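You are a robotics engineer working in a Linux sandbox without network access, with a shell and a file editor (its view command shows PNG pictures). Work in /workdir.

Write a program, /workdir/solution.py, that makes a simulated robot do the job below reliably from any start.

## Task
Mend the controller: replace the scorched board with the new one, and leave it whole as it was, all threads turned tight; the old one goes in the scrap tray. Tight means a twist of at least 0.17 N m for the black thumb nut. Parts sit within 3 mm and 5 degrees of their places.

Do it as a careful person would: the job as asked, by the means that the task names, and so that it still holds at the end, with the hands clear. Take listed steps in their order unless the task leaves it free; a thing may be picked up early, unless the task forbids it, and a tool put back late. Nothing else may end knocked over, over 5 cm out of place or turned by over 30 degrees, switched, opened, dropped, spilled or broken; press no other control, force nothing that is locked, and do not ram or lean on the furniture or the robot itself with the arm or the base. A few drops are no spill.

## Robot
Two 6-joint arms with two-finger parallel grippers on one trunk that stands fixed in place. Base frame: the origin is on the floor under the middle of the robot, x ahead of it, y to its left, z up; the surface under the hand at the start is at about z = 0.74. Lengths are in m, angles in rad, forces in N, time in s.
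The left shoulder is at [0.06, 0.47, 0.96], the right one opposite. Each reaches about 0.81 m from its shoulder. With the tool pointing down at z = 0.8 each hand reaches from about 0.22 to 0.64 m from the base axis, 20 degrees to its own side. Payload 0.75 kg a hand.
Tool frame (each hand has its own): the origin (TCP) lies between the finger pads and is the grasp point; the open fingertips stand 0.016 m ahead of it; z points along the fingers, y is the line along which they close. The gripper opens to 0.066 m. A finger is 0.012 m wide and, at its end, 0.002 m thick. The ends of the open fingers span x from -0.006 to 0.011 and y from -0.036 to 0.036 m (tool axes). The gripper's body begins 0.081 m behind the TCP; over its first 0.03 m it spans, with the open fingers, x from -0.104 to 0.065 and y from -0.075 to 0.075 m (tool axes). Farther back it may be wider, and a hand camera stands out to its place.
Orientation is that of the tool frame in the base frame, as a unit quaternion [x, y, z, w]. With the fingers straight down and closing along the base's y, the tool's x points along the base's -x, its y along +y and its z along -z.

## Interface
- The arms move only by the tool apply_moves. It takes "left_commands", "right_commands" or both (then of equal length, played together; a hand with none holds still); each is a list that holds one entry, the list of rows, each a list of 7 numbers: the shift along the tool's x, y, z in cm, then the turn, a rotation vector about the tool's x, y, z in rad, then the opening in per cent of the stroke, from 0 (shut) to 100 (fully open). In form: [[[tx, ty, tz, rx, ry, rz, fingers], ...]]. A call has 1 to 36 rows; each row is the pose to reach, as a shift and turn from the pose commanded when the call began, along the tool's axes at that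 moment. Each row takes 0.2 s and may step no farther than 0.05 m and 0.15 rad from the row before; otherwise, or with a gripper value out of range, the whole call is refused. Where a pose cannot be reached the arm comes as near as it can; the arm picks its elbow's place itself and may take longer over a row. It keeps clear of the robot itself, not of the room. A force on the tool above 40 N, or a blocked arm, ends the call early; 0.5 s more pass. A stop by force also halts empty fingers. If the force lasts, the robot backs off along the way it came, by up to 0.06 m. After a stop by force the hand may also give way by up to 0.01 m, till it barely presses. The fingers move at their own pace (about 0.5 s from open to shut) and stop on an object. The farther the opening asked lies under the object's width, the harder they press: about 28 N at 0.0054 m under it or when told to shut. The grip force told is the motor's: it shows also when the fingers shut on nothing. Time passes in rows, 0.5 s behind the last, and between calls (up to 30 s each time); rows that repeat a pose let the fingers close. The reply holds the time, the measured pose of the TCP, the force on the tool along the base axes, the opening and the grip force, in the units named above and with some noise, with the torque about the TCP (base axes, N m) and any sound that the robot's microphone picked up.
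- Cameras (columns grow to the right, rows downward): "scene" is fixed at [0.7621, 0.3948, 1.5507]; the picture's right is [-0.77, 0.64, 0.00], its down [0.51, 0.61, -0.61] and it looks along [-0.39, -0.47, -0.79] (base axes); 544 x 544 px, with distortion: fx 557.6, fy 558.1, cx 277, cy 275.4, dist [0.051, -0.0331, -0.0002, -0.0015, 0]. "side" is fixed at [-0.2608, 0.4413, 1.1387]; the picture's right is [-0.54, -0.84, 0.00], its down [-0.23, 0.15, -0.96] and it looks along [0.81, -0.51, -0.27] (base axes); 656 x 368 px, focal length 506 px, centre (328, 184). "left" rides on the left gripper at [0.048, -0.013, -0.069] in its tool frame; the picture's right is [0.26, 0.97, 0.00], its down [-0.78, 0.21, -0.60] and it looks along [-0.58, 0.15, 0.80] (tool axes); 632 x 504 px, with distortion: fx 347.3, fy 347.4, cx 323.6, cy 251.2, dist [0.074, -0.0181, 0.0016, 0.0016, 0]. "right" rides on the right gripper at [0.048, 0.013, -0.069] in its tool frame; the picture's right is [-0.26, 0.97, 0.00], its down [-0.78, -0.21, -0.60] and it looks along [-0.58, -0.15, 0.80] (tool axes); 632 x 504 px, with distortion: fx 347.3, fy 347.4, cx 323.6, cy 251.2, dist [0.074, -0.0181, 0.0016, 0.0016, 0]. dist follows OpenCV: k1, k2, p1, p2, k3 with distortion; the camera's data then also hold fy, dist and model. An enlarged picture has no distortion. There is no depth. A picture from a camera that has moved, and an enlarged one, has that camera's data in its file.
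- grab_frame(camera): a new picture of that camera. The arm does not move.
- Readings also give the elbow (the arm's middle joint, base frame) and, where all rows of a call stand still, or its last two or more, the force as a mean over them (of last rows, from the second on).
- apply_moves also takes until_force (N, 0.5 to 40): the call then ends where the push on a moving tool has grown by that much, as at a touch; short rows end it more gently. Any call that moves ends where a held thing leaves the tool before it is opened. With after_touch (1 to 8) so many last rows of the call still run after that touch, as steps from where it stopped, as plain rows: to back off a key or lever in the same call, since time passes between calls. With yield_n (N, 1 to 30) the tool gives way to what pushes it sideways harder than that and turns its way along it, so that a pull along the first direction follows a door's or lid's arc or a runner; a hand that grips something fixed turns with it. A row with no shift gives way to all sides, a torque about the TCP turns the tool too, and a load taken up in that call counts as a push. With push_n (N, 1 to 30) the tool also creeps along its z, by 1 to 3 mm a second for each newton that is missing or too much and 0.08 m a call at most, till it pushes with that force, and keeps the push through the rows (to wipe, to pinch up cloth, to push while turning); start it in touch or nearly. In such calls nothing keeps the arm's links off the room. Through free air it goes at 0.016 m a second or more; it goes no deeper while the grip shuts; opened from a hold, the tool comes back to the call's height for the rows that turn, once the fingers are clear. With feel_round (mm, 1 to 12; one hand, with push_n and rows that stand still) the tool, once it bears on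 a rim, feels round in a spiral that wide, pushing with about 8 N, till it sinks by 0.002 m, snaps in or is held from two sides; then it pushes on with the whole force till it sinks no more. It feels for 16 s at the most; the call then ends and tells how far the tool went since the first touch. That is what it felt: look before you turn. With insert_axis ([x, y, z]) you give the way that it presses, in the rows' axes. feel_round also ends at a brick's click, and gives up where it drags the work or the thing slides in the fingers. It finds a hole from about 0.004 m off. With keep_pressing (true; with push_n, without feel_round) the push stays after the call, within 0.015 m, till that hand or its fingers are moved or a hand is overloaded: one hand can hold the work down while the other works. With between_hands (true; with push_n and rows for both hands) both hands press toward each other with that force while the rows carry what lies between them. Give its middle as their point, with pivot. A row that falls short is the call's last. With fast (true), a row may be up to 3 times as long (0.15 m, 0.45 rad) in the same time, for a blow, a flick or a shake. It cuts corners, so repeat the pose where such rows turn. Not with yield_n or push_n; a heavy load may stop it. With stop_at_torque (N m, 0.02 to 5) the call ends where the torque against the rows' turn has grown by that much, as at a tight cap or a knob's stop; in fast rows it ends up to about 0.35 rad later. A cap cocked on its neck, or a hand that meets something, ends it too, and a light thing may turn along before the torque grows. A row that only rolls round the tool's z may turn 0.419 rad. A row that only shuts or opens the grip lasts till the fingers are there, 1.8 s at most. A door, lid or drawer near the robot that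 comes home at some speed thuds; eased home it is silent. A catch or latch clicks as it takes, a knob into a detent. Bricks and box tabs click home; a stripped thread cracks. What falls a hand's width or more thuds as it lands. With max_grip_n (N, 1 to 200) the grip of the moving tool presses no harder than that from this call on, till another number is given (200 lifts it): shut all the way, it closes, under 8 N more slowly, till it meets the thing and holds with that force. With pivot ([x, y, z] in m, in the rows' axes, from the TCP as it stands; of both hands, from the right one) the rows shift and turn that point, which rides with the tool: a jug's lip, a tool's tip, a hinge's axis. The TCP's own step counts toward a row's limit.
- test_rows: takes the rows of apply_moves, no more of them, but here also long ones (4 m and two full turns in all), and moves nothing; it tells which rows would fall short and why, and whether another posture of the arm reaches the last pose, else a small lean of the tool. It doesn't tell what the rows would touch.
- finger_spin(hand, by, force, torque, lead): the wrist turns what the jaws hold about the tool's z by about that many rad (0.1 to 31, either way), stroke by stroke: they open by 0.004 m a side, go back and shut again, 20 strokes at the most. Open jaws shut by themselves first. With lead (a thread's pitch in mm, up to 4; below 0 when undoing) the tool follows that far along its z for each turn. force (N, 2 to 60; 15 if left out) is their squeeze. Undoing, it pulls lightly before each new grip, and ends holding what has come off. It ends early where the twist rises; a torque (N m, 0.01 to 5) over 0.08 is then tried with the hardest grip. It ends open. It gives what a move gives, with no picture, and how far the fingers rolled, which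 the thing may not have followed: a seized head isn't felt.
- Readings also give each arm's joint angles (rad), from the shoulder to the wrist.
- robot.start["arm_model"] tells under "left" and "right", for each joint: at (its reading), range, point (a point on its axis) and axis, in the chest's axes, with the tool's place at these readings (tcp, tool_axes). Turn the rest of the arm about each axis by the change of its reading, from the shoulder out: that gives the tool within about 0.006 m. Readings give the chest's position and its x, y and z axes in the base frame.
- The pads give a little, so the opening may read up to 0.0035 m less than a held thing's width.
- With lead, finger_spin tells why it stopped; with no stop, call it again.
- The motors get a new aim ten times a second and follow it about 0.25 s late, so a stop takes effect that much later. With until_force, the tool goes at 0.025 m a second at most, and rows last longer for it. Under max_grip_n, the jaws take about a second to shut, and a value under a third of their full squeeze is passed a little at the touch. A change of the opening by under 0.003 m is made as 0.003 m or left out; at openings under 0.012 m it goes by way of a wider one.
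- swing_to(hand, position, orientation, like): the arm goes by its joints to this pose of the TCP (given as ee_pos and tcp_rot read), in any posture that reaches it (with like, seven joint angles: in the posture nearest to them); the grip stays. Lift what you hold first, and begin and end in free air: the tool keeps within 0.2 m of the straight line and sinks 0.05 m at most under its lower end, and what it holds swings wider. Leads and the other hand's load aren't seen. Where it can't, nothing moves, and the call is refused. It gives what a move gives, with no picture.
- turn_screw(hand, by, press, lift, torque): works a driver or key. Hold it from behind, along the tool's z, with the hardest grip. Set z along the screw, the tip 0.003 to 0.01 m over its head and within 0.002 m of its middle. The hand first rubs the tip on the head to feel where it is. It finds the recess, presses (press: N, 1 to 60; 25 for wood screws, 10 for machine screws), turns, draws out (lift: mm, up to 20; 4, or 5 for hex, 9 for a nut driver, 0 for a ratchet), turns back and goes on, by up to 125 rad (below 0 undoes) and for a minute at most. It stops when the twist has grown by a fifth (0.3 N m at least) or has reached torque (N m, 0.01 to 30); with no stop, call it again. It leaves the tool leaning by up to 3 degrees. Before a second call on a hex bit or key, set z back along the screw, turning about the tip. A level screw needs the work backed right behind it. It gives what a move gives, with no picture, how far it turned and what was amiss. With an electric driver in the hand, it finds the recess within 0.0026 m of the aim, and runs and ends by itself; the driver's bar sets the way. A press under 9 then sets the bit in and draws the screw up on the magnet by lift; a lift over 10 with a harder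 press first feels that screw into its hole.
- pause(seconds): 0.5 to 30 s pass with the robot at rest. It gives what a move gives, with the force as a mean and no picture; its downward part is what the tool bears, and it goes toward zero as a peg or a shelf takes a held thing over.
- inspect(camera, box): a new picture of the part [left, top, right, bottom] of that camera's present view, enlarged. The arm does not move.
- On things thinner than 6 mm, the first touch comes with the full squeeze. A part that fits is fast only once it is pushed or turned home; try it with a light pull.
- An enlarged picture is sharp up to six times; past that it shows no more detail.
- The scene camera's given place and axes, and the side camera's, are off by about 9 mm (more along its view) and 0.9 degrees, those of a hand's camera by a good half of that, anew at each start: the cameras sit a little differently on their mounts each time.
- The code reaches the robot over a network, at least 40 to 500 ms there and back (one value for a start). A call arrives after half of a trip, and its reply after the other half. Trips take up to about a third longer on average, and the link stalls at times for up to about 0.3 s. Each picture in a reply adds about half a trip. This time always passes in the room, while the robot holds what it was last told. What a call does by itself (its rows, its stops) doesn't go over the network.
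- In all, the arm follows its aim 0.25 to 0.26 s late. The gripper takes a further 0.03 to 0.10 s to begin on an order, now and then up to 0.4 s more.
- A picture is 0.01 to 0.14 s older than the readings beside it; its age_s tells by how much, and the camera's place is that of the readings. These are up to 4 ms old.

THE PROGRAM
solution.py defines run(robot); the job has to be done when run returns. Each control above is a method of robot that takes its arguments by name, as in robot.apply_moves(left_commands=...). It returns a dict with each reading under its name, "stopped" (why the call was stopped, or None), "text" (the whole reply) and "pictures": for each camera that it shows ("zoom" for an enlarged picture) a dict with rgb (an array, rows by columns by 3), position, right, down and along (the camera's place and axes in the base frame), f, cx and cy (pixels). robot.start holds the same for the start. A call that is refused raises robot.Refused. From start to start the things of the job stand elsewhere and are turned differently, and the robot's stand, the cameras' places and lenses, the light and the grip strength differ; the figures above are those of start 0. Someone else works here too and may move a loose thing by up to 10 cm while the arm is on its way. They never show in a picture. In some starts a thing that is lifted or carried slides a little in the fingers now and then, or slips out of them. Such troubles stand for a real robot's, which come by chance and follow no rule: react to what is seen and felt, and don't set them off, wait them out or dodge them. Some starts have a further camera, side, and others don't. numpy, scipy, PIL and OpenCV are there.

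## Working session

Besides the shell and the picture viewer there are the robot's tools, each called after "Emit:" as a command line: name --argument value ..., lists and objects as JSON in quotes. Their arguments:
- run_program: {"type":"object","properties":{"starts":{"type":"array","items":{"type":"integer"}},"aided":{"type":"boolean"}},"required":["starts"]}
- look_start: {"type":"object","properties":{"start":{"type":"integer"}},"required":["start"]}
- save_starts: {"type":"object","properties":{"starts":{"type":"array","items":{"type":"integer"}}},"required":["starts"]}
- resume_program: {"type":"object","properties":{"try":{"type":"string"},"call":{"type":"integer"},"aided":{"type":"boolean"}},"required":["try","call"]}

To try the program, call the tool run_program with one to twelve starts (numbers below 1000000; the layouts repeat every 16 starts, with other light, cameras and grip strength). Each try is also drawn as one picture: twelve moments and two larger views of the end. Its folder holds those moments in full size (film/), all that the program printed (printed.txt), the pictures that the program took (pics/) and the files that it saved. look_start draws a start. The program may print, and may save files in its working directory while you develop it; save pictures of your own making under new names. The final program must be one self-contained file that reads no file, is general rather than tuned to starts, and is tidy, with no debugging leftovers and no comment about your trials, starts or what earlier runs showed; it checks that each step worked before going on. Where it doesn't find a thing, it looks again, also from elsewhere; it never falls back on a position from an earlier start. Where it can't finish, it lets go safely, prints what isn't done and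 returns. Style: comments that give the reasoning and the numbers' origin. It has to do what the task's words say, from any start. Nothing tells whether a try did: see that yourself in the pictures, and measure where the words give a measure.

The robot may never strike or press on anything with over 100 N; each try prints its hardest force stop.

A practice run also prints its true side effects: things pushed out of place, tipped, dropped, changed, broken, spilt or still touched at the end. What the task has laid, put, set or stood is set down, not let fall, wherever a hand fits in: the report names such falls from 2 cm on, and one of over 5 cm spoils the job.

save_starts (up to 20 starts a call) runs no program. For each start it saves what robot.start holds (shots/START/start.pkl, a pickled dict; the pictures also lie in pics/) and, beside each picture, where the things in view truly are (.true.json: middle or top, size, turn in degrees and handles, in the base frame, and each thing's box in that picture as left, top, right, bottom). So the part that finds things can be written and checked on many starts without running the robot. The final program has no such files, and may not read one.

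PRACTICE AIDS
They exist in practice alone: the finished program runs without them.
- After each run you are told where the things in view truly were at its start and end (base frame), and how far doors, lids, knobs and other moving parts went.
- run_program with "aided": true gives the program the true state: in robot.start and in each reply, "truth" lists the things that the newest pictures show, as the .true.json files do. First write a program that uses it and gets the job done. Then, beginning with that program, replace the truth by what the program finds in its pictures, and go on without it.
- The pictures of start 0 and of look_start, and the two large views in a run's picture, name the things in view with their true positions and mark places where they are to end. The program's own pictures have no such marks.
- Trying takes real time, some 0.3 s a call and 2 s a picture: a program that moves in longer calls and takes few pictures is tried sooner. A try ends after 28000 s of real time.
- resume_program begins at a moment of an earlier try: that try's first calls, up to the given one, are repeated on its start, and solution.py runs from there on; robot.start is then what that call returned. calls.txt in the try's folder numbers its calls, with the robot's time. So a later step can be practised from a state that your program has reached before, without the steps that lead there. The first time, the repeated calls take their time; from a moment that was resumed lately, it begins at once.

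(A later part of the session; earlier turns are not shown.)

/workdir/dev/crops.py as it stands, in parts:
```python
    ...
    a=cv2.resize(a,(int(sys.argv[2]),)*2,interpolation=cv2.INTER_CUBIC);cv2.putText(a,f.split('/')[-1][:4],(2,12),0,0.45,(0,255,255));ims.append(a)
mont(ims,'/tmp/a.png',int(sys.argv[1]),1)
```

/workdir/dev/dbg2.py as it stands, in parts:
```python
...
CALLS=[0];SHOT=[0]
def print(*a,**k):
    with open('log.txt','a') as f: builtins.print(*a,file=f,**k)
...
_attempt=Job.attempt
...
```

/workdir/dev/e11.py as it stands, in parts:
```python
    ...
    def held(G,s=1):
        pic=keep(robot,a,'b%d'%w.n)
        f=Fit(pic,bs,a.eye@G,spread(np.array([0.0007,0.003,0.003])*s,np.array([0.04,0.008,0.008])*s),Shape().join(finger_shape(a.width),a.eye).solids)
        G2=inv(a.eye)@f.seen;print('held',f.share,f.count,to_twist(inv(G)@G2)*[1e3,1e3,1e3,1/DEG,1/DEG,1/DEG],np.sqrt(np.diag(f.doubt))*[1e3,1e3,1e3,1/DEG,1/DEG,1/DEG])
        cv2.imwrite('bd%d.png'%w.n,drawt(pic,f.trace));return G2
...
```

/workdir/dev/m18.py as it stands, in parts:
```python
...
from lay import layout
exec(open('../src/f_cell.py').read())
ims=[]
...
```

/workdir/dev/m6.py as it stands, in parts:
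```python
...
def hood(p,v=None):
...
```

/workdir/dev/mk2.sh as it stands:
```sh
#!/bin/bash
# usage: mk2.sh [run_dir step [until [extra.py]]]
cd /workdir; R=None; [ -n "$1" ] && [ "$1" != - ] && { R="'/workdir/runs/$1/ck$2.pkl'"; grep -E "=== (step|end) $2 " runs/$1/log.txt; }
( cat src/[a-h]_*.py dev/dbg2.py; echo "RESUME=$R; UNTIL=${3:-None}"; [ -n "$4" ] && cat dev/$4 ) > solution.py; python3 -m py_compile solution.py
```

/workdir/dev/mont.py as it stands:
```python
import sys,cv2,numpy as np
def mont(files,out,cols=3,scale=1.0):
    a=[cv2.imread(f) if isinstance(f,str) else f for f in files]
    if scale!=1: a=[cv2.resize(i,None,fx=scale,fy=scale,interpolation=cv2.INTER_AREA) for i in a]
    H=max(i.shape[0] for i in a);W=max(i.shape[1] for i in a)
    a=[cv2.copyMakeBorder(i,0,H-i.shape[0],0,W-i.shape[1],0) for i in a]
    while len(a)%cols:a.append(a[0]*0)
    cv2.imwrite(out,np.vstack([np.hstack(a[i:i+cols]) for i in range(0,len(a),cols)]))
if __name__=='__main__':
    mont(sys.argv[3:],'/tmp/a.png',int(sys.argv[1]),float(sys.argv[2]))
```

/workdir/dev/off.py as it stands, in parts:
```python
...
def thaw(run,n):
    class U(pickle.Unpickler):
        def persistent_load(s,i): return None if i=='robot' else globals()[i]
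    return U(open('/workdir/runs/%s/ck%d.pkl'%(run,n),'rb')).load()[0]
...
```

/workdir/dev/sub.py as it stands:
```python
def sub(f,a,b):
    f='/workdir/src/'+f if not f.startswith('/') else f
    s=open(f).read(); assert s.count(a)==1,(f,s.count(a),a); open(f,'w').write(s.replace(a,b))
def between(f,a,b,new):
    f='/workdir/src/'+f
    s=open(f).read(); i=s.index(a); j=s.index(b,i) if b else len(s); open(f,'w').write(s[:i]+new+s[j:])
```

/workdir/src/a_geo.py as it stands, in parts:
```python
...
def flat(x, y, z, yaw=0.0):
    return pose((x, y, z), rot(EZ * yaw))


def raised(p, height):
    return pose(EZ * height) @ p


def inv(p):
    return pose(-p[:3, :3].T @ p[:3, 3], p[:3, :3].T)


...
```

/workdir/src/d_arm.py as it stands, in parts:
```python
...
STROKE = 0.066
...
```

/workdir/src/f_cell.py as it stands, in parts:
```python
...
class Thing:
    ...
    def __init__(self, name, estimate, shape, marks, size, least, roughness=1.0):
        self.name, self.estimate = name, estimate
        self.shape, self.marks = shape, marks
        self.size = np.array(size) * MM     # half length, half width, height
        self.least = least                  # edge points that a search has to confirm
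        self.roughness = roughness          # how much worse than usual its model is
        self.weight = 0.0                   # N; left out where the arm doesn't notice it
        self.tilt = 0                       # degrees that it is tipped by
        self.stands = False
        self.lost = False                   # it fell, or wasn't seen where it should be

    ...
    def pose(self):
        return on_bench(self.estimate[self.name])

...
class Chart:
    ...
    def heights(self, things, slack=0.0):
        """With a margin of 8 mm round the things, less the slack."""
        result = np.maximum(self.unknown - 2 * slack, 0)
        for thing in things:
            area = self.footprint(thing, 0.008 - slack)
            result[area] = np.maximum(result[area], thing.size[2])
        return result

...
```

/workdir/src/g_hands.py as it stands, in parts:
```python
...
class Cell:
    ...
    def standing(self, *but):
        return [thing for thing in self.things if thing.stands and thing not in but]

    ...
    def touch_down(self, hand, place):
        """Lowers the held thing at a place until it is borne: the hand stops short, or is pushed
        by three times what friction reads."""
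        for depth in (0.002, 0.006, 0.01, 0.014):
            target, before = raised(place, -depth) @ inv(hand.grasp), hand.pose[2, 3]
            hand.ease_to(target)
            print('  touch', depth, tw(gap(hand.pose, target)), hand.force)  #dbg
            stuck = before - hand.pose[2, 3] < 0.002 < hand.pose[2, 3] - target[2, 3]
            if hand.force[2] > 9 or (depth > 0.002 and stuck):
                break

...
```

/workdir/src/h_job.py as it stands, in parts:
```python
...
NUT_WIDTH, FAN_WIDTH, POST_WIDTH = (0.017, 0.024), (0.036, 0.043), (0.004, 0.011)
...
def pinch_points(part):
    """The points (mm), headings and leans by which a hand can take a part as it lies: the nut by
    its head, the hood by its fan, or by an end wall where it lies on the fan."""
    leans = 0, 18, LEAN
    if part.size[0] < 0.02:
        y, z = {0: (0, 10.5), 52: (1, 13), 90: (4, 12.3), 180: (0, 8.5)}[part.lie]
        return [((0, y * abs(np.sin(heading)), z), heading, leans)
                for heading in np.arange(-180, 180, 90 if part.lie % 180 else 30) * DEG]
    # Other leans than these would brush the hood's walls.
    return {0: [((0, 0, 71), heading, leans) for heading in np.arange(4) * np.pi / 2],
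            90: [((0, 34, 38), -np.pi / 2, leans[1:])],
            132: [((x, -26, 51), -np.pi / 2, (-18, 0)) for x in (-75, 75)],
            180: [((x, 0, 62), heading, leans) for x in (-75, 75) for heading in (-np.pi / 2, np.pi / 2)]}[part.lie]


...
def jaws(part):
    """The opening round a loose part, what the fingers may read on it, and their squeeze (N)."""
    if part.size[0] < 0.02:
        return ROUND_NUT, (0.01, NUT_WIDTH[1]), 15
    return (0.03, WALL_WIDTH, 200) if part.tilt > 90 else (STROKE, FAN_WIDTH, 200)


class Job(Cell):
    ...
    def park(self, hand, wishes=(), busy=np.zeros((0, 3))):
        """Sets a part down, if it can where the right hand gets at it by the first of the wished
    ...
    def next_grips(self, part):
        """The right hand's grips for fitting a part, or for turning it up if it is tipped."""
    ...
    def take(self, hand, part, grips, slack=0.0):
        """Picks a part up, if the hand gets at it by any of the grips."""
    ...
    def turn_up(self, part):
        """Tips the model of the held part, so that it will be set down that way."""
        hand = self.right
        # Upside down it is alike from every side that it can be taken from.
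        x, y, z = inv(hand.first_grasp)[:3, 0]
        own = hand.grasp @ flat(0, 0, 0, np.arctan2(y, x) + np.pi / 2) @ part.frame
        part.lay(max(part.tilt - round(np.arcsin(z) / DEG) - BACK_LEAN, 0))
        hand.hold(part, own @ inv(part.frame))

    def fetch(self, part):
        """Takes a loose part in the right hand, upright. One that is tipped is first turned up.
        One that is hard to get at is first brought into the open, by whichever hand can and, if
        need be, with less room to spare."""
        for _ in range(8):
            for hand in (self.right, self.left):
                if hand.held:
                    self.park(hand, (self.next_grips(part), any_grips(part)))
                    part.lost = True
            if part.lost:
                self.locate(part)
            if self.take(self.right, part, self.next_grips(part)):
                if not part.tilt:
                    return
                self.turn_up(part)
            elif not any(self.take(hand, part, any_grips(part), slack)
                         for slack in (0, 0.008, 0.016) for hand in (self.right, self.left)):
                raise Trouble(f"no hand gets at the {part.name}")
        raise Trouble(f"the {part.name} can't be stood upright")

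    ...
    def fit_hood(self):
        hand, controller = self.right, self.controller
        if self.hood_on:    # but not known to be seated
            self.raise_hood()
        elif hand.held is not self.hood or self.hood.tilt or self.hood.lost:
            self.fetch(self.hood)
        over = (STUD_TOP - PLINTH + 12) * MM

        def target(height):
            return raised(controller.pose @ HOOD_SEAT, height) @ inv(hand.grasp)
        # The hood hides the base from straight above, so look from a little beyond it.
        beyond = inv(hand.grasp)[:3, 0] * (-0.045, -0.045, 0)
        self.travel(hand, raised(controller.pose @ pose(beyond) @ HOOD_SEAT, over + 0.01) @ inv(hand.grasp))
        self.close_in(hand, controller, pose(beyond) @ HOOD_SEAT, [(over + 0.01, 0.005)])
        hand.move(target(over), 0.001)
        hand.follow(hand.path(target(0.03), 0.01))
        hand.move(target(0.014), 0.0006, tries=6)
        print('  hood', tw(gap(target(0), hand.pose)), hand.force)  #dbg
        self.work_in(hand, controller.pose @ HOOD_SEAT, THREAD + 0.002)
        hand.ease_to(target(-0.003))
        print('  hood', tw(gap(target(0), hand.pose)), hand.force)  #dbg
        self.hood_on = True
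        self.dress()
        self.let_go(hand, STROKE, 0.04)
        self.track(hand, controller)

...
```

```bash
cd /workdir; dev/sum2 6
```

```text
## runs/045_start0/ === step 4 lift off the hood call 160 t 360.4 cpu 39
71:  located left nut 0 [381.6 -276.4 0.1];113:  located right nut 52 [420.4 -203.3 740.0 | -0.0 -0.0 -102.2];133:  located hood 90 [437.0 -60.1 74.2];150:    raise Trouble(f"no hand gets at the {part.name}");151:<run_path>.Trouble: no hand gets at the hood;
## runs/045_start2/ === extra left nut 307 681.0 cpu 82
67:  located left nut 180 [418.0 -165.5 -0.1];110:  located right nut 0 [370.9 -233.8 -0.1];129:  located hood 90 [372.1 -267.1 3.4];138:  take right hood 90 0 [372.3 -268.7 3.2;149:  located hood 90 [371.3 -366.5 -0.7];160:  take right hood 90 0.0 [370.8 -364.8 -0.4;171:  located hood 0 [370.9 -345.2 -1.4];182:  take right hood 0 0.0 [371.0 -344.7 -1.3;204:  take right hood 0 0.0 [371.6 -351.4 -0.0;225:  take right left nut 180 0 [418.7 -166.4 -0.5;236:  located left nut 180 [357.5 -348.9 0.0];249:  take right left nut 180 0.0 [357.7 -348.8 0.0;260:  located left nut 180 [356.0 -321.7 -0.1];267:  take right left nut 180 0 [355.3 -321.9 -0.1;278:  located left nut 180 [356.4 -349.6 0.2];291:  take right left nut 180 0.0 [357.0 -349.5 0.4;303:  located left nut 180 [356.2 -321.2 -0.2];311:  take right left nut 180 0 [355.8 -321.4 -0.3;322:  located left nut 180 [357.1 -350.5 -0.0];335:  take right left nut 180 0.0 [357.8 -350.2 0.1;346:  located left nut 180 [363.1 -318.2 -0.0];355:  take right left nut 180 0 [362.6 -318.2 0.1;366:  located left nut 180 [355.2 -349.9 0.3];373:  take right left nut 180 0.0 [355.7 -350.0 0.4;389:    raise Trouble(f"the {part.name} can't be stood upright");390:<run_path>.Trouble: the left nut can't be stood upright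;
## runs/045_start4/ === extra right nut 354 711.9 cpu 109
75:  located left nut 0 [442.2 32.9 -29.8];120:  located right nut 180 [308.0 -273.0 0.2];143:  located hood 90 [224.2 -267.3 -89.4];152:  take right hood 90 0.0 [223.6 -266.6 -89.2;163:  located hood 0 [402.4 -218.8 -28.3];176:  take right hood 0 0.0 [402.2 -219.5 -28.3;191:  take right left nut 0 0 [441.8 31.3 -29.8;203:  located left nut 0 [401.6 -18.0 30.0];212:  take right left nut 0 0.0 [401.5 -17.8 30.3;227:  take right right nut 180 0 [308.5 -273.2 0.4;238:  located right nut 180 [281.8 -227.3 0.1];247:  take right right nut 180 0.008 [282.0 -227.4 0.6;257:  located right nut 180 [281.7 -228.2 -0.0];264:  take right right nut 180 0.008 [281.7 -228.6 0.5;275:  located right nut 180 [281.3 -228.6 0.2];282:  take right right nut 180 0.008 [281.2 -228.8 0.0;292:  located right nut 180 [281.2 -230.6 0.3];299:  take right right nut 180 0.008 [280.9 -231.0 0.3;309:  located right nut 180 [281.3 -228.8 0.4];316:  take right right nut 180 0.008 [281.2 -229.0 0.4;326:  located right nut 180 [280.8 -229.1 0.1];335:  take right right nut 180 0.008 [280.5 -229.2 0.1;346:  located right nut 180 [282.7 -227.5 0.2];351:  STOP 535 stopped in row 4 (right hand): the force on the tool passed its limit at 42 N (the readings are;352:Trying again, since the right hand was stopped in row 4 (right hand): the force on the tool passed its lim;357:  STOP 550 stopped in row 4 (right hand): the force on the tool passed its limit at 48 N (the readings are;358:Trying again, since the right hand was stopped in row 4 (right hand): the force on the tool passed its lim;369:  STOP 587 stopped in row 4 (right hand): the force on the tool passed its limit at 42 N (the readings are;370:Trying again, since the right hand was stopped in row 4 (right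 hand): the force on the tool passed its lim;381:  STOP 622 stopped in row 5 (right hand): the force on the tool passed its limit at 42 N (the readings are;382:Trying again, since the right hand was stopped in row 5 (right hand): the force on the tool passed its lim;391:  take right right nut 180 0.008 [282.6 -227.6 0.1;402:  located right nut 180 [281.6 -229.6 -0.0];411:  take right right nut 180 0.008 [281.3 -229.7 0.4;422:  located right nut 180 [280.2 -228.2 0.5];431:  take right right nut 180 0.008 [280.1 -228.4 0.6;442:  located right nut 180 [282.3 -227.6 -0.2];449:  take right right nut 180 0.008 [281.9 -227.9 -0.4;460:  located right nut 180 [282.5 -228.6 0.1];467:  take right right nut 180 0.008 [282.1 -229.0 0.2;477:  located right nut 180 [280.9 -229.4 0.1];484:  take right right nut 180 0.008 [280.6 -229.8 -0.1;495:  located right nut 180 [282.3 -227.8 0.3];502:  take right right nut 180 0.008 [282.2 -228.0 0.2;512:  located right nut 180 [280.9 -228.6 0.2];519:  take right right nut 180 0.008 [280.7 -228.8 0.2;535:    raise Trouble(f"the {part.name} can't be stood upright");536:<run_path>.Trouble: the right nut can't be stood upright;
## runs/045_start5/ === extra right nut 402 864.3 cpu 136
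72:  located left nut 90 [288.0 -212.6 111.5];115:  located right nut 180 [420.1 -39.9 740.0 | -0.0 -0.0 -179.7];142:  located hood 180 [351.9 -226.3 153.8];151:  take right hood 180 0.0 [352.6 -224.5 154.3;162:  located hood 90 [493.1 -335.0 -27.9];173:  take right hood 90 0.0 [492.1 -336.4 -28.1;184:  located hood 0 [355.7 -310.5 740.0 | -0.0 -0.0 -179.6];193:  take right hood 0 0.0 [355.9 -311.2 740.0 | -0.0 -0.0 -179.4;209:  take right hood 0 0.0 [357.7 -333.6 740.0 | -0.0 -0.0 -179.9;221:Trying again, since the left nut has moved.;228:  take right left nut 90 0 [307.1 -173.4 50.8;239:  located left nut 90 [552.1 -336.9 0.0];246:  take right left nut 90 0.0 [553.3 -336.3 -0.3;257:  located left nut 0 [568.3 -219.8 -0.2];264:  take right left nut 0 0.0 [567.8 -219.8 0.0;286:  take right right nut 180 0 [420.8 -41.0 740.0 | -0.0 -0.0 -179.7;297:  located right nut 180 [565.6 -244.1 -0.2];310:  take right right nut 180 0.0 [565.6 -243.9 -0.3;313:  parking 2 False cpu 155;314:  parking 2 False cpu 162;332:    raise Trouble(f"there is no bare spot for the {hand.held.name}");333:<run_path>.Trouble: there is no bare spot for the right nut;
## runs/045_start6/ === step 4 lift off the hood call 172 t 379.1 cpu 35
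68:  located left nut 0 [368.8 -211.9 0.0];125:  located right nut 180 [295.6 -204.6 -0.0];146:  located hood 90 [527.3 -222.5 176.2];163:    raise Trouble(f"no hand gets at the {part.name}");164:<run_path>.Trouble: no hand gets at the hood;
## runs/045_start7/ === extra left nut 216 473.7 cpu 59
70:  located left nut 180 [496.7 -96.7 -30.1];115:  located right nut 180 [434.5 -135.2 -0.1];135:  located hood 0 [475.0 -243.6 740.0 | -0.0 -0.0 -179.8];144:  take right hood 0 0.0 [475.2 -243.4 740.0 | -0.0 -0.0 -179.7;159:  take right left nut 180 0.016 [497.0 -97.1 -30.0;170:  located left nut 180 [477.7 12.2 59.7];183:  take right left nut 180 0.008 [477.9 12.7 59.7;194:  located left nut 180 [476.6 13.9 59.9];207:  take right left nut 180 0.008 [476.8 14.1 60.0;218:  located left nut 180 [478.0 11.6 59.8];227:  take right left nut 180 0.008 [478.1 11.9 59.6;238:  located left nut 180 [477.1 11.8 60.0];251:  take right left nut 180 0.008 [477.4 12.0 60.0;262:  located left nut 180 [477.5 10.0 59.8];273:  take right left nut 180 0.008 [477.4 10.0 59.8;284:  located left nut 180 [477.6 12.8 59.9];297:  take right left nut 180 0.008 [477.2 12.6 59.8;308:  located left nut 180 [476.2 11.2 59.7];317:  take right left nut 180 0.008 [476.0 11.1 59.5;333:    raise Trouble(f"the {part.name} can't be stood upright");334:<run_path>.Trouble: the left nut can't be stood upright;
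```

```bash
cd /workdir; sed -n 249,262p runs/045_start2/log.txt | cut -c1-150; sed -n 291,303p runs/045_start2/log.txt | cut -c1-150; ls runs/045_start2/ | grep -E "^s(09|10|11)" | tr '\n' ' '
```

```text
  take right left nut 180 0.0 [357.7 -348.8 740.0 | 0.0 0.0 0.0] [-0.0 8.2 15.0 | 107.3 -107.3 33.8]
  clasp r 0.0208 14.0
  grasp left nut 0.64/35 [0.5 -0.4 0.8 | 0.1 -6.5 -0.0] w 0.0208
  parking 2 [355.0 -335.0 740.0 | 0.0 0.0 0.0] cpu 101
  grasp left nut 0.65/39 [0.2 0.1 -0.2 | -0.0 -0.7 0.0] w 0.0208
  touch 0.002 [0.3 -1.1 -2.0 | -0.5 -0.3 0.3] [-2.3 -0.2  6.6]
  touch 0.006 [-0.3 -2.2 -3.3 | -0.6 -0.3 0.1] [-4.8  0.  11.2]
  lies left nut {0: '0.90/48', 52: '0.77/45', 90: None, 180: '0.84/59'}
  see r left nut 0.84/59 [1.1 0.1 -1.6 | 0.4 -1.1 0.0] chi 0
  lies left nut {0: '0.64/34', 52: '0.57/32', 90: None, 180: '0.77/56'}
  see r left nut 0.77/56 [0.0 0.0 1.4 | 0.5 -0.6 0.0] chi 0
  located left nut 180 [356.0 -321.7 740.0 | 0.0 0.0 -0.1]
  see r left nut 0.62/50 [0.7 0.0 2.0 | -0.3 -0.7 -0.0] chi 0
  stage 0.070 miss 4.4 [-4.1 0.1 -3.0 | -0.3 0.7 0.1]
  take right left nut 180 0.0 [357.0 -349.5 740.0 | 0.0 0.0 0.4] [-0.0 8.2 15.0 | 107.3 -107.3 33.8]
  clasp r 0.0208 14.0
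  grasp left nut 0.64/33 [0.6 -0.8 1.8 | 0.1 -8.7 -0.0] w 0.0208
  parking 2 [355.0 -335.0 740.0 | 0.0 0.0 0.0] cpu 128
  grasp left nut 0.63/35 [0.6 0.3 -1.1 | -0.1 -0.9 -0.0] w 0.0208
  touch 0.002 [-0.3 -0.6 -3.1 | -0.3 0.4 -0.2] [0.5 0.4 0.9]
  touch 0.006 [-1.2 -1.9 -3.9 | -0.6 0.3 0.0] [-2.7 -0.9  8.7]
  touch 0.01 [-1.7 -2.1 -7.1 | -0.9 0.3 0.1] [-4.2 -3.2 16.3]
  lies left nut {0: '0.87/46', 52: '0.75/43', 90: None, 180: '0.83/57'}
  see r left nut 0.83/57 [1.2 0.1 -1.8 | -0.2 -1.2 -0.0] chi 0
  lies left nut {0: '0.69/36', 52: '0.53/29', 90: None, 180: '0.72/52'}
  see r left nut 0.71/51 [-0.0 0.0 1.5 | 0.4 -0.8 0.0] chi 0
  located left nut 180 [356.2 -321.2 740.0 | 0.0 0.0 -0.2]
s090_c314_left_nut.jpg s091_c317_left_nut.jpg s092_c322_left_nut.jpg s093_c324_left_nut.jpg s094_c327_grasp.jpg s095_c331_grasp.jpg s096_c339_left_nut.jpg s097_c341_left_nut.jpg s098_c343_left_nut.jpg s099_c345_left_nut.jpg s100_c353_left_nut.jpg s101_c361_left_nut.jpg s102_c369_left_nut.jpg s103_c377_left_nut.jpg s104_c380_grasp.jpg s105_c384_grasp.jpg s106_c392_left_nut.jpg s107_c394_left_nut.jpg s108_c396_left_nut.jpg s109_c398_left_nut.jpg s110_c406_left_nut.jpg s111_c409_grasp.jpg s112_c411_grasp.jpg s113_c419_left_nut.jpg s114_c421_left_nut.jpg s115_c423_left_nut.jpg s116_c425_left_nut.jpg s117_c433_left_nut.jpg s118_c441_left_nut.jpg s119_c449_left_nut.jpg 
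```

```bash
cd /workdir; cat > dev/crop.py <<'EOF'
"""crop.py COLS HALF SCALE files: crops round the drawn fit points"""
import sys,cv2,numpy as np
cols,h,s=int(sys.argv[1]),int(sys.argv[2]),float(sys.argv[3]);out=[]
for f in sys.argv[4:]:
    im=cv2.imread(f);g=im.astype(int);m=(g[...,1]-np.maximum(g[...,0],g[...,2])>45)
    d=cv2.GaussianBlur(m.astype(np.float32),(0,0),12);v,u=np.unravel_index(d.argmax(),d.shape)
    p=cv2.copyMakeBorder(im,h,h,h,h,cv2.BORDER_CONSTANT)[v:v+2*h,u:u+2*h]
    p=(255*(p/255.)**0.6).astype(np.uint8)
    p=cv2.resize(p,None,fx=s,fy=s,interpolation=cv2.INTER_CUBIC);cv2.putText(p,f.split('/')[-1][:10],(2,12),0,0.45,(255,0,0));out.append(p)
while len(out)%cols: out.append(out[0]*0)
cv2.imwrite('/tmp/a.png',np.vstack([np.hstack(out[i:i+cols]) for i in range(0,len(out),cols)]))
EOF
R=runs/045_start2; python3 dev/crop.py 5 55 2 $R/s09[0-9]* $R/s10[0-9]*
```

```text
(no output)
```

View /tmp/a.png

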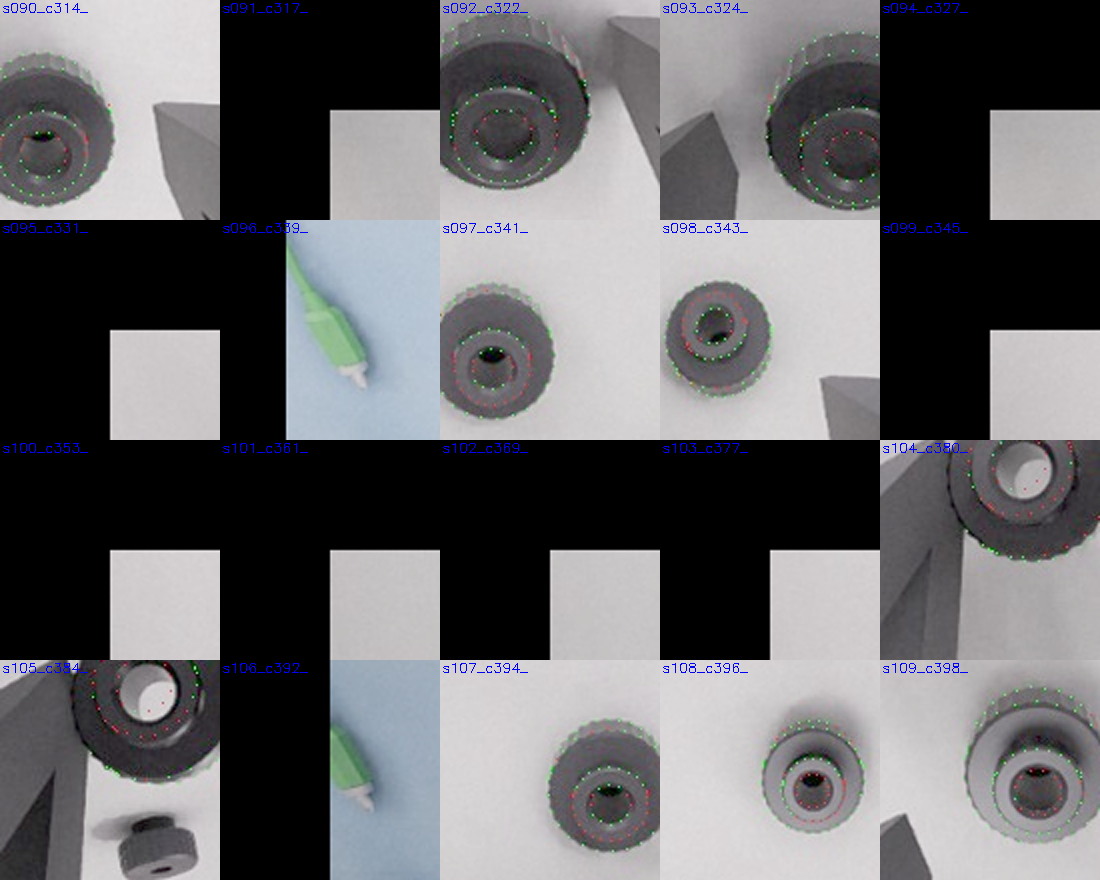

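```bash
cd /workdir; sed -n '335,358p' runs/045_start4/log.txt | cut -c1-170; ls runs/045_start4/s*_c5[2-5]*; python3 dev/mont.py 3 0.6 $(ls runs/045_start4/s*_c5[2-5]* | head -6)
```

```text
  take right right nut 180 0.008 [280.5 -229.2 740.0 | 0.0 0.0 0.1] [1.5 2.6 18.5 | 90.0 -155.9 -0.0]
  clasp r 0.0207 13.3
  grasp right nut 0.68/46 [1.2 -0.3 -0.2 | 0.1 -0.6 -0.0] w 0.0207
  parking 2 [280.0 -230.0 740.0 | 0.0 0.0 0.0] cpu 213
  grasp right nut 0.68/45 [1.1 -0.3 0.1 | 0.1 -0.7 -0.0] w 0.0207
  touch 0.002 [-1.3 -1.1 -1.9 | -0.2 0.3 -0.2] [-1.4 -2.   4.1]
  touch 0.006 [-1.5 -1.4 -5.9 | -0.3 0.4 -0.2] [-4.2 -7.2 15.7]
  lies right nut {0: '0.82/43', 52: '0.73/49', 90: '0.54/41', 180: '0.83/59'}
  see r right nut 0.83/58 [-0.7 -0.1 -9.6 | 0.7 0.0 -0.0] chi 0
  lies right nut {0: '0.74/44', 52: '0.56/33', 90: None, 180: '0.74/52'}
  see r right nut 0.72/51 [0.0 0.1 -0.2 | 1.8 -0.8 0.0] chi 0
  located right nut 180 [282.7 -227.5 740.0 | 0.0 0.0 0.2]
  see r right nut 0.81/64 [-0.3 2.3 0.1 | 0.7 0.2 -0.1] chi 0
  stage 0.070 miss 2.5 [-2.1 0.6 2.1 | -0.3 0.1 0.1]
  see r right nut 0.81/68 [0.1 1.0 0.5 | 1.1 0.1 0.1] chi 1
  stage 0.020 miss 1.9 [-1.2 -1.5 0.3 | -0.2 0.0 -0.0]
  STOP 535 stopped in row 4 (right hand): the force on the tool passed its limit at 42 N (the readings are from after the stop); the commanded pose is now the me
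Trying again, since the right hand was stopped in row 4 (right hand): the force on the tool passed its limit at 42 N (the readings are from after the stop); the commanded
  see r right nut 0.81/64 [0.5 1.1 -1.2 | 0.6 0.1 0.5] chi 0
  stage 0.070 miss 1.2 [-0.5 1.1 -0.5 | -0.2 0.1 0.3]
  see r right nut 0.81/66 [-0.4 0.4 -0.2 | 0.8 0.2 -0.3] chi 0
  stage 0.020 miss 1.0 [0.4 -0.6 -1.1 | -0.3 0.1 -0.0]
  STOP 550 stopped in row 4 (right hand): the force on the tool passed its limit at 48 N (the readings are from after the stop); the commanded pose is now the me
Trying again, since the right hand was stopped in row 4 (right hand): the force on the tool passed its limit at 48 N (the readings are from after the stop); the commanded
runs/045_start4/s020_c52_controller.jpg
runs/045_start4/s144_c522_right_nut.jpg
runs/045_start4/s145_c524_right_nut.jpg
runs/045_start4/s146_c526_right_nut.jpg
runs/045_start4/s147_c529_right_nut.jpg
runs/045_start4/s148_c540_right_nut.jpg
runs/045_start4/s149_c547_right_nut.jpg
runs/045_start4/s150_c555_right_nut.jpg
runs/045_start4/s151_c558_right_nut.jpg
```

View /tmp/a.png

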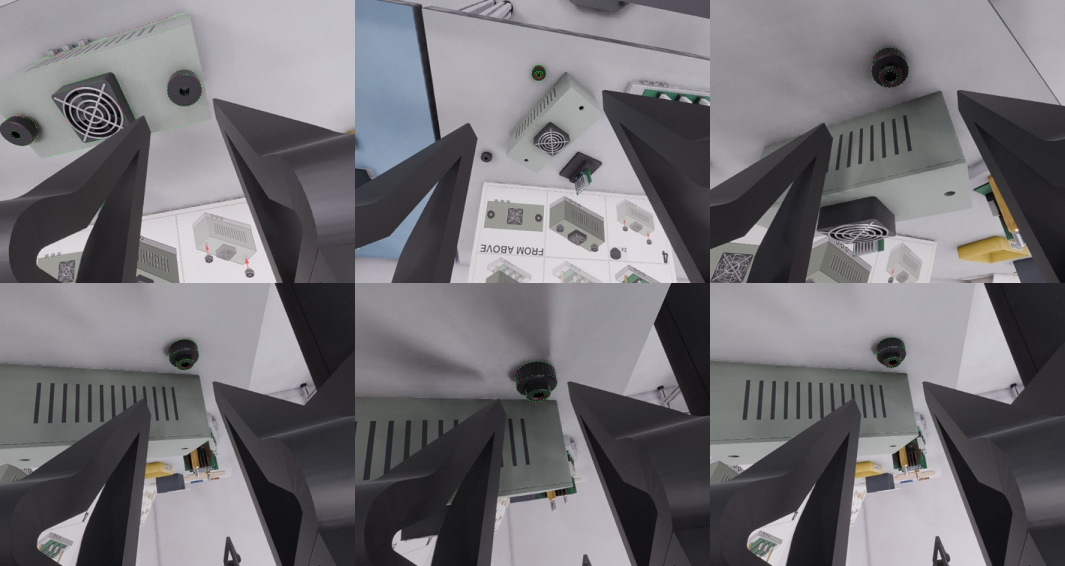

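```bash
cd /workdir; python3 - <<'EOF'
exec(open('/workdir/dev/off.py').read())
out=[]
for run,n in (('045_start4',5),('045_start5',5),('045_start7',5),('045_start6',4),('045_start0',4),('045_start2',5)):
    job=thaw(run,n);c=job.chart;h=c.heights(job.standing())
    im=np.dstack([(255-np.clip(h/0.15,0,1)*200).astype(np.uint8)]*3);im[c.bare&(h==0)]=(200,255,200);im[c.rough&~c.bare]//=np.array([2,2,1],np.uint8)
    im=np.ascontiguousarray(im[20:180,30:320][::-1,::-1])
    for y in np.arange(-0.5,0.51,0.1): im[:,289-(int(round((y+0.7)/0.004))-30)]//=2
    for x in np.arange(0.1,0.71,0.1): im[159-(int(round(x/0.004))-20)]//=2
    out.append(cv2.resize(im,None,fx=1.5,fy=1.5,interpolation=cv2.INTER_NEAREST))
cv2.imwrite('/tmp/a.png',np.vstack([np.hstack(out[i:i+2]) for i in (0,2,4)]))
EOF
```

```text
(no output)
```

View /tmp/a.png

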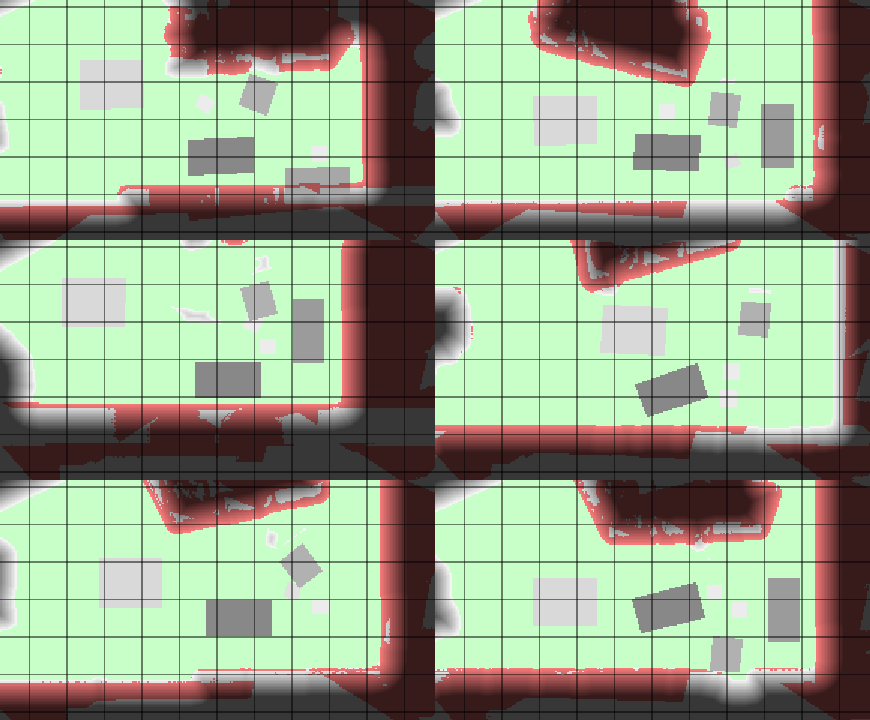

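```bash
cd /workdir; cat > /tmp/e.py <<'EOF'
exec(open('/workdir/dev/sub.py').read())
sub('h_job.py','''        elif hand.held is not self.hood or self.hood.tilt or self.hood.lost:
''','''        else:
''')
sub('h_job.py','''        for _ in range(8):
            for hand in (self.right, self.left):
                if hand.held:''','''        slacks = 0, 0.008, 0.016
        for moves in range(8):
            for hand in (self.right, self.left):
                if hand.held:''')
sub('h_job.py','''            if self.take(self.right, part, self.next_grips(part)):
''','''            if any(self.take(self.right, part, self.next_grips(part), slack) for slack in slacks[:moves + 1]):
''')
sub('h_job.py','''                         for slack in (0, 0.008, 0.016) for hand in''','''                         for slack in slacks for hand in''')
sub('h_job.py','own = hand.grasp @ flat(','own = hand.first_grasp @ flat(')
sub('h_job.py','''            90: [((0, 34, 38), -np.pi / 2, leans[1:])],''','''            90: [((0, 34, 38), -np.pi / 2, leans[1:]), ((0, -7, 63), 0, (-18, 0, 18))],''')
sub('h_job.py','''    its head, the hood by its fan, or by an end wall where it lies on the fan."""''','''    its head; the hood by its fan, on its side also from top to rim, on its fan by an end wall."""''')
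sub('h_job.py','''else (STROKE, FAN_WIDTH, 200)''','''else (STROKE, (FAN_WIDTH[0], 0.063), 200)''')
sub('g_hands.py','''        by three times what friction reads."""
        for depth in (0.002, 0.006, 0.01, 0.014):
            target, before = raised(place, -depth) @ inv(hand.grasp), hand.pose[2, 3]
''','''        by three times what friction reads. A part that has yet to settle is only just touched
        down, and drawn along its lowest edge, so that it rolls toward upright."""
        settles = hand.held.tilt not in getattr(hand.held, "lies", [0])
        for depth in (0.002, 0.006, 0.01, 0.014)[:2 if settles else 4]:
            target, before = place @ pose((0, -depth * settles, -depth)) @ inv(hand.grasp), hand.pose[2, 3]
''')
EOF
python3 /tmp/e.py; grep -n "touch_down" src/*
```

```text
src/g_hands.py:250:    def touch_down(self, hand, place):
src/g_hands.py:290:        self.touch_down(hand, place)
src/h_job.py:516:        self.touch_down(hand, self.tray.pose @ goal)
```

```bash
cd /workdir; cat > /tmp/e.py <<'EOF'
exec(open('/workdir/dev/sub.py').read())
sub('g_hands.py','''hand.held.tilt not in getattr(hand.held, "lies", [0])''','''hand.held.tilt not in hand.held.lies''')
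sub('f_cell.py','''        self.tilt = 0                       # degrees that it is tipped by
''','''        self.tilt, self.lies = 0, [0]       # degrees that it is tipped by, and may rest at
''')
EOF
python3 /tmp/e.py; cat > dev/x_nuts.py <<'EOF'
def mend(job):
    for t in job.things: t.__dict__.setdefault('lies',[0])
def extra(job):
    for part in job.nuts:
        def step(): job.fetch(part);job.park(job.right)
        print('=== extra',part.name,CALLS[0],job.robot.t,'cpu %.0f'%time.process_time());_attempt(job,step)
    print('=== extra done',[p.tilt for p in (job.hood,*job.nuts)],CALLS[0],job.robot.t,'cpu %.0f'%time.process_time())
EOF
dev/mk2.sh 045_start7 5 5 x_nuts.py
```

```text
=== end 5 call 197 t 437.9
```

Emit:
resume_program --try "045_start7" --call 197

```text
start 7: the program ran to its end; ended at 894 s after 210 calls; force stops 0; side effects: dr nut0 is still touched; picture: runs/046_start7/film.png
truly, at the start (base frame, m): controller base middle [0.423, 0.056, 0.78], turned -95.0 degrees; fan hood middle [0.423, 0.056, 0.791], turned -95.0 degrees; board middle [0.554, -0.113, 0.773], turned -73.0 degrees; black thumb nut middle [0.428, 0.119, 0.821], turned -95.0 degrees; black thumb nut middle [0.417, -0.007, 0.821], turned -95.0 degrees; scrap top [0.545, 0.33, 0.744], turned -90.0 degrees; scrap tray middle [0.545, 0.33, 0.754], turned -90.0 degrees; card rest middle [0.553, -0.109, 0.751], turned -73.0 degrees
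truly, at the end (base frame, m): controller base middle [0.342, -0.024, 0.78], turned -90.0 degrees; fan hood middle [0.474, -0.238, 0.777], turned -180.0 degrees; board middle [0.342, 0.007, 0.781], turned -90.0 degrees; board middle [0.342, -0.025, 0.781], turned -90.0 degrees; board middle [0.554, -0.113, 0.773], turned -73.0 degrees; black thumb nut middle [0.453, -0.042, 0.772], turned 31.0 degrees; black thumb nut middle [0.433, -0.13, 0.747], turned -124.0 degrees; scrap top [0.545, 0.33, 0.744], turned -90.0 degrees; card rest middle [0.553, -0.109, 0.751], turned -73.0 degrees; scrap tray middle [0.545, 0.33, 0.754], turned -90.0 degrees; controller leaflet middle [0.831, 0.129, 0.873], turned -96.0 degrees
FAILED at step 5
```

```bash
cd /workdir; dev/sum2 1; grep touch runs/046*/log.txt | cut -c1-100
```

```text
## runs/046_start7/ === extra left nut 197 0 cpu 1
9:  take right left nut 180 0.016 [496.7 -96.9 -30.1;20:  located left nut 180 [478.9 12.4 60.0];29:  take right left nut 180 0.008 [478.4 12.1 59.8;32:  parking 2 False cpu 17;41:  located left nut 180 [441.1 -10.9 30.0];50:  take right left nut 180 0 [441.4 -10.5 30.1;61:  located left nut 180 [477.8 11.5 -0.2];70:  take right left nut 180 0.008 [476.9 10.5 -0.4;73:  parking 2 False cpu 44;82:  located left nut 90 [455.1 -25.0 29.9];89:  take right left nut 90 0 [454.9 -24.6 30.0;92:  parking 2 False cpu 59;101:  located left nut 90 [476.2 -40.8 29.2];108:  take right left nut 90 0 [475.8 -40.8 29.0;111:  parking 2 False cpu 73;120:  located left nut 90 [463.2 -47.5 30.1];127:  take right left nut 90 0 [463.2 -47.3 30.1;130:  parking 2 False cpu 84;139:  located left nut 90 [459.2 -50.2 29.5];146:  take right left nut 90 0 [459.7 -49.7 29.8;162:    raise Trouble(f"the {part.name} can't be stood upright");163:<run_path>.Trouble: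 the left nut can't be stood upright;
  touch 0.002 [-0.8 -0.4 -2.2 | -0.2 0.3 0.2] [-1.7 -1.1 -0.5]
  touch 0.006 [-1.9 -1.2 -7.5 | -0.4 0.4 0.0] [-6.7 -6.4  0.9]
  touch 0.002 [0.5 -1.1 -2.6 | -0.2 -0.1 -0.3] [-4.4 -3.7  0.8]
  touch 0.006 [2.1 -4.9 -4.5 | -0.7 -0.1 -0.0] [3.  4.8 2.9]
  touch 0.002 [-0.5 -0.3 -2.6 | 0.1 0.0 -0.1] [-3.2 -2.6  0.2]
  touch 0.006 [-1.6 -1.7 -6.1 | -0.5 0.2 0.2] [1.7 1.5 3.4]
  touch 0.002 [-0.4 -1.1 -4.4 | -0.1 0.2 -0.2] [-1.9 -1.1 -0.1]
  touch 0.006 [-0.3 -3.0 -6.2 | -0.7 0.2 -0.1] [1.4 1.7 2.9]
  touch 0.002 [-0.1 0.1 -1.5 | -0.2 0.0 0.2] [2.7 2.6 0.2]
  touch 0.006 [-1.0 -0.8 -5.2 | -0.4 0.3 -0.1] [-0.3 -1.1 -0.3]
  touch 0.002 [0.1 0.1 -1.3 | -0.0 -0.1 0.0] [-1.3 -1.6 -0.6]
  touch 0.006 [-1.4 -1.4 -5.8 | -0.3 0.3 0.1] [1.  0.6 0.8]
  touch 0.002 [0.3 -0.4 -1.7 | -0.1 -0.1 0.2] [ 0.5 -0.4 -0.1]
  touch 0.006 [-2.2 -1.2 -7.0 | -0.3 0.5 -0.0] [-0.6  0.   1.7]
```

```bash
cd /workdir; dev/mk2.sh; cat dev/sum
```

```text
#!/bin/bash
# usage: sum N  (last N runs)
cd /workdir; for d in $(ls -d runs/*/ | tail -${1:-4}); do echo "## $d $(grep -E '^=== ' $d/log.txt | tail -1)"; grep -nE "Trying|DROP|Upset|Trouble|Error|STOP.*(force|left the|block)|HEARD.*(thud|crack)|isn't done|Not done" $d/log.txt | cut -c1-${2:-150} | head -${3:-12}; done
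```

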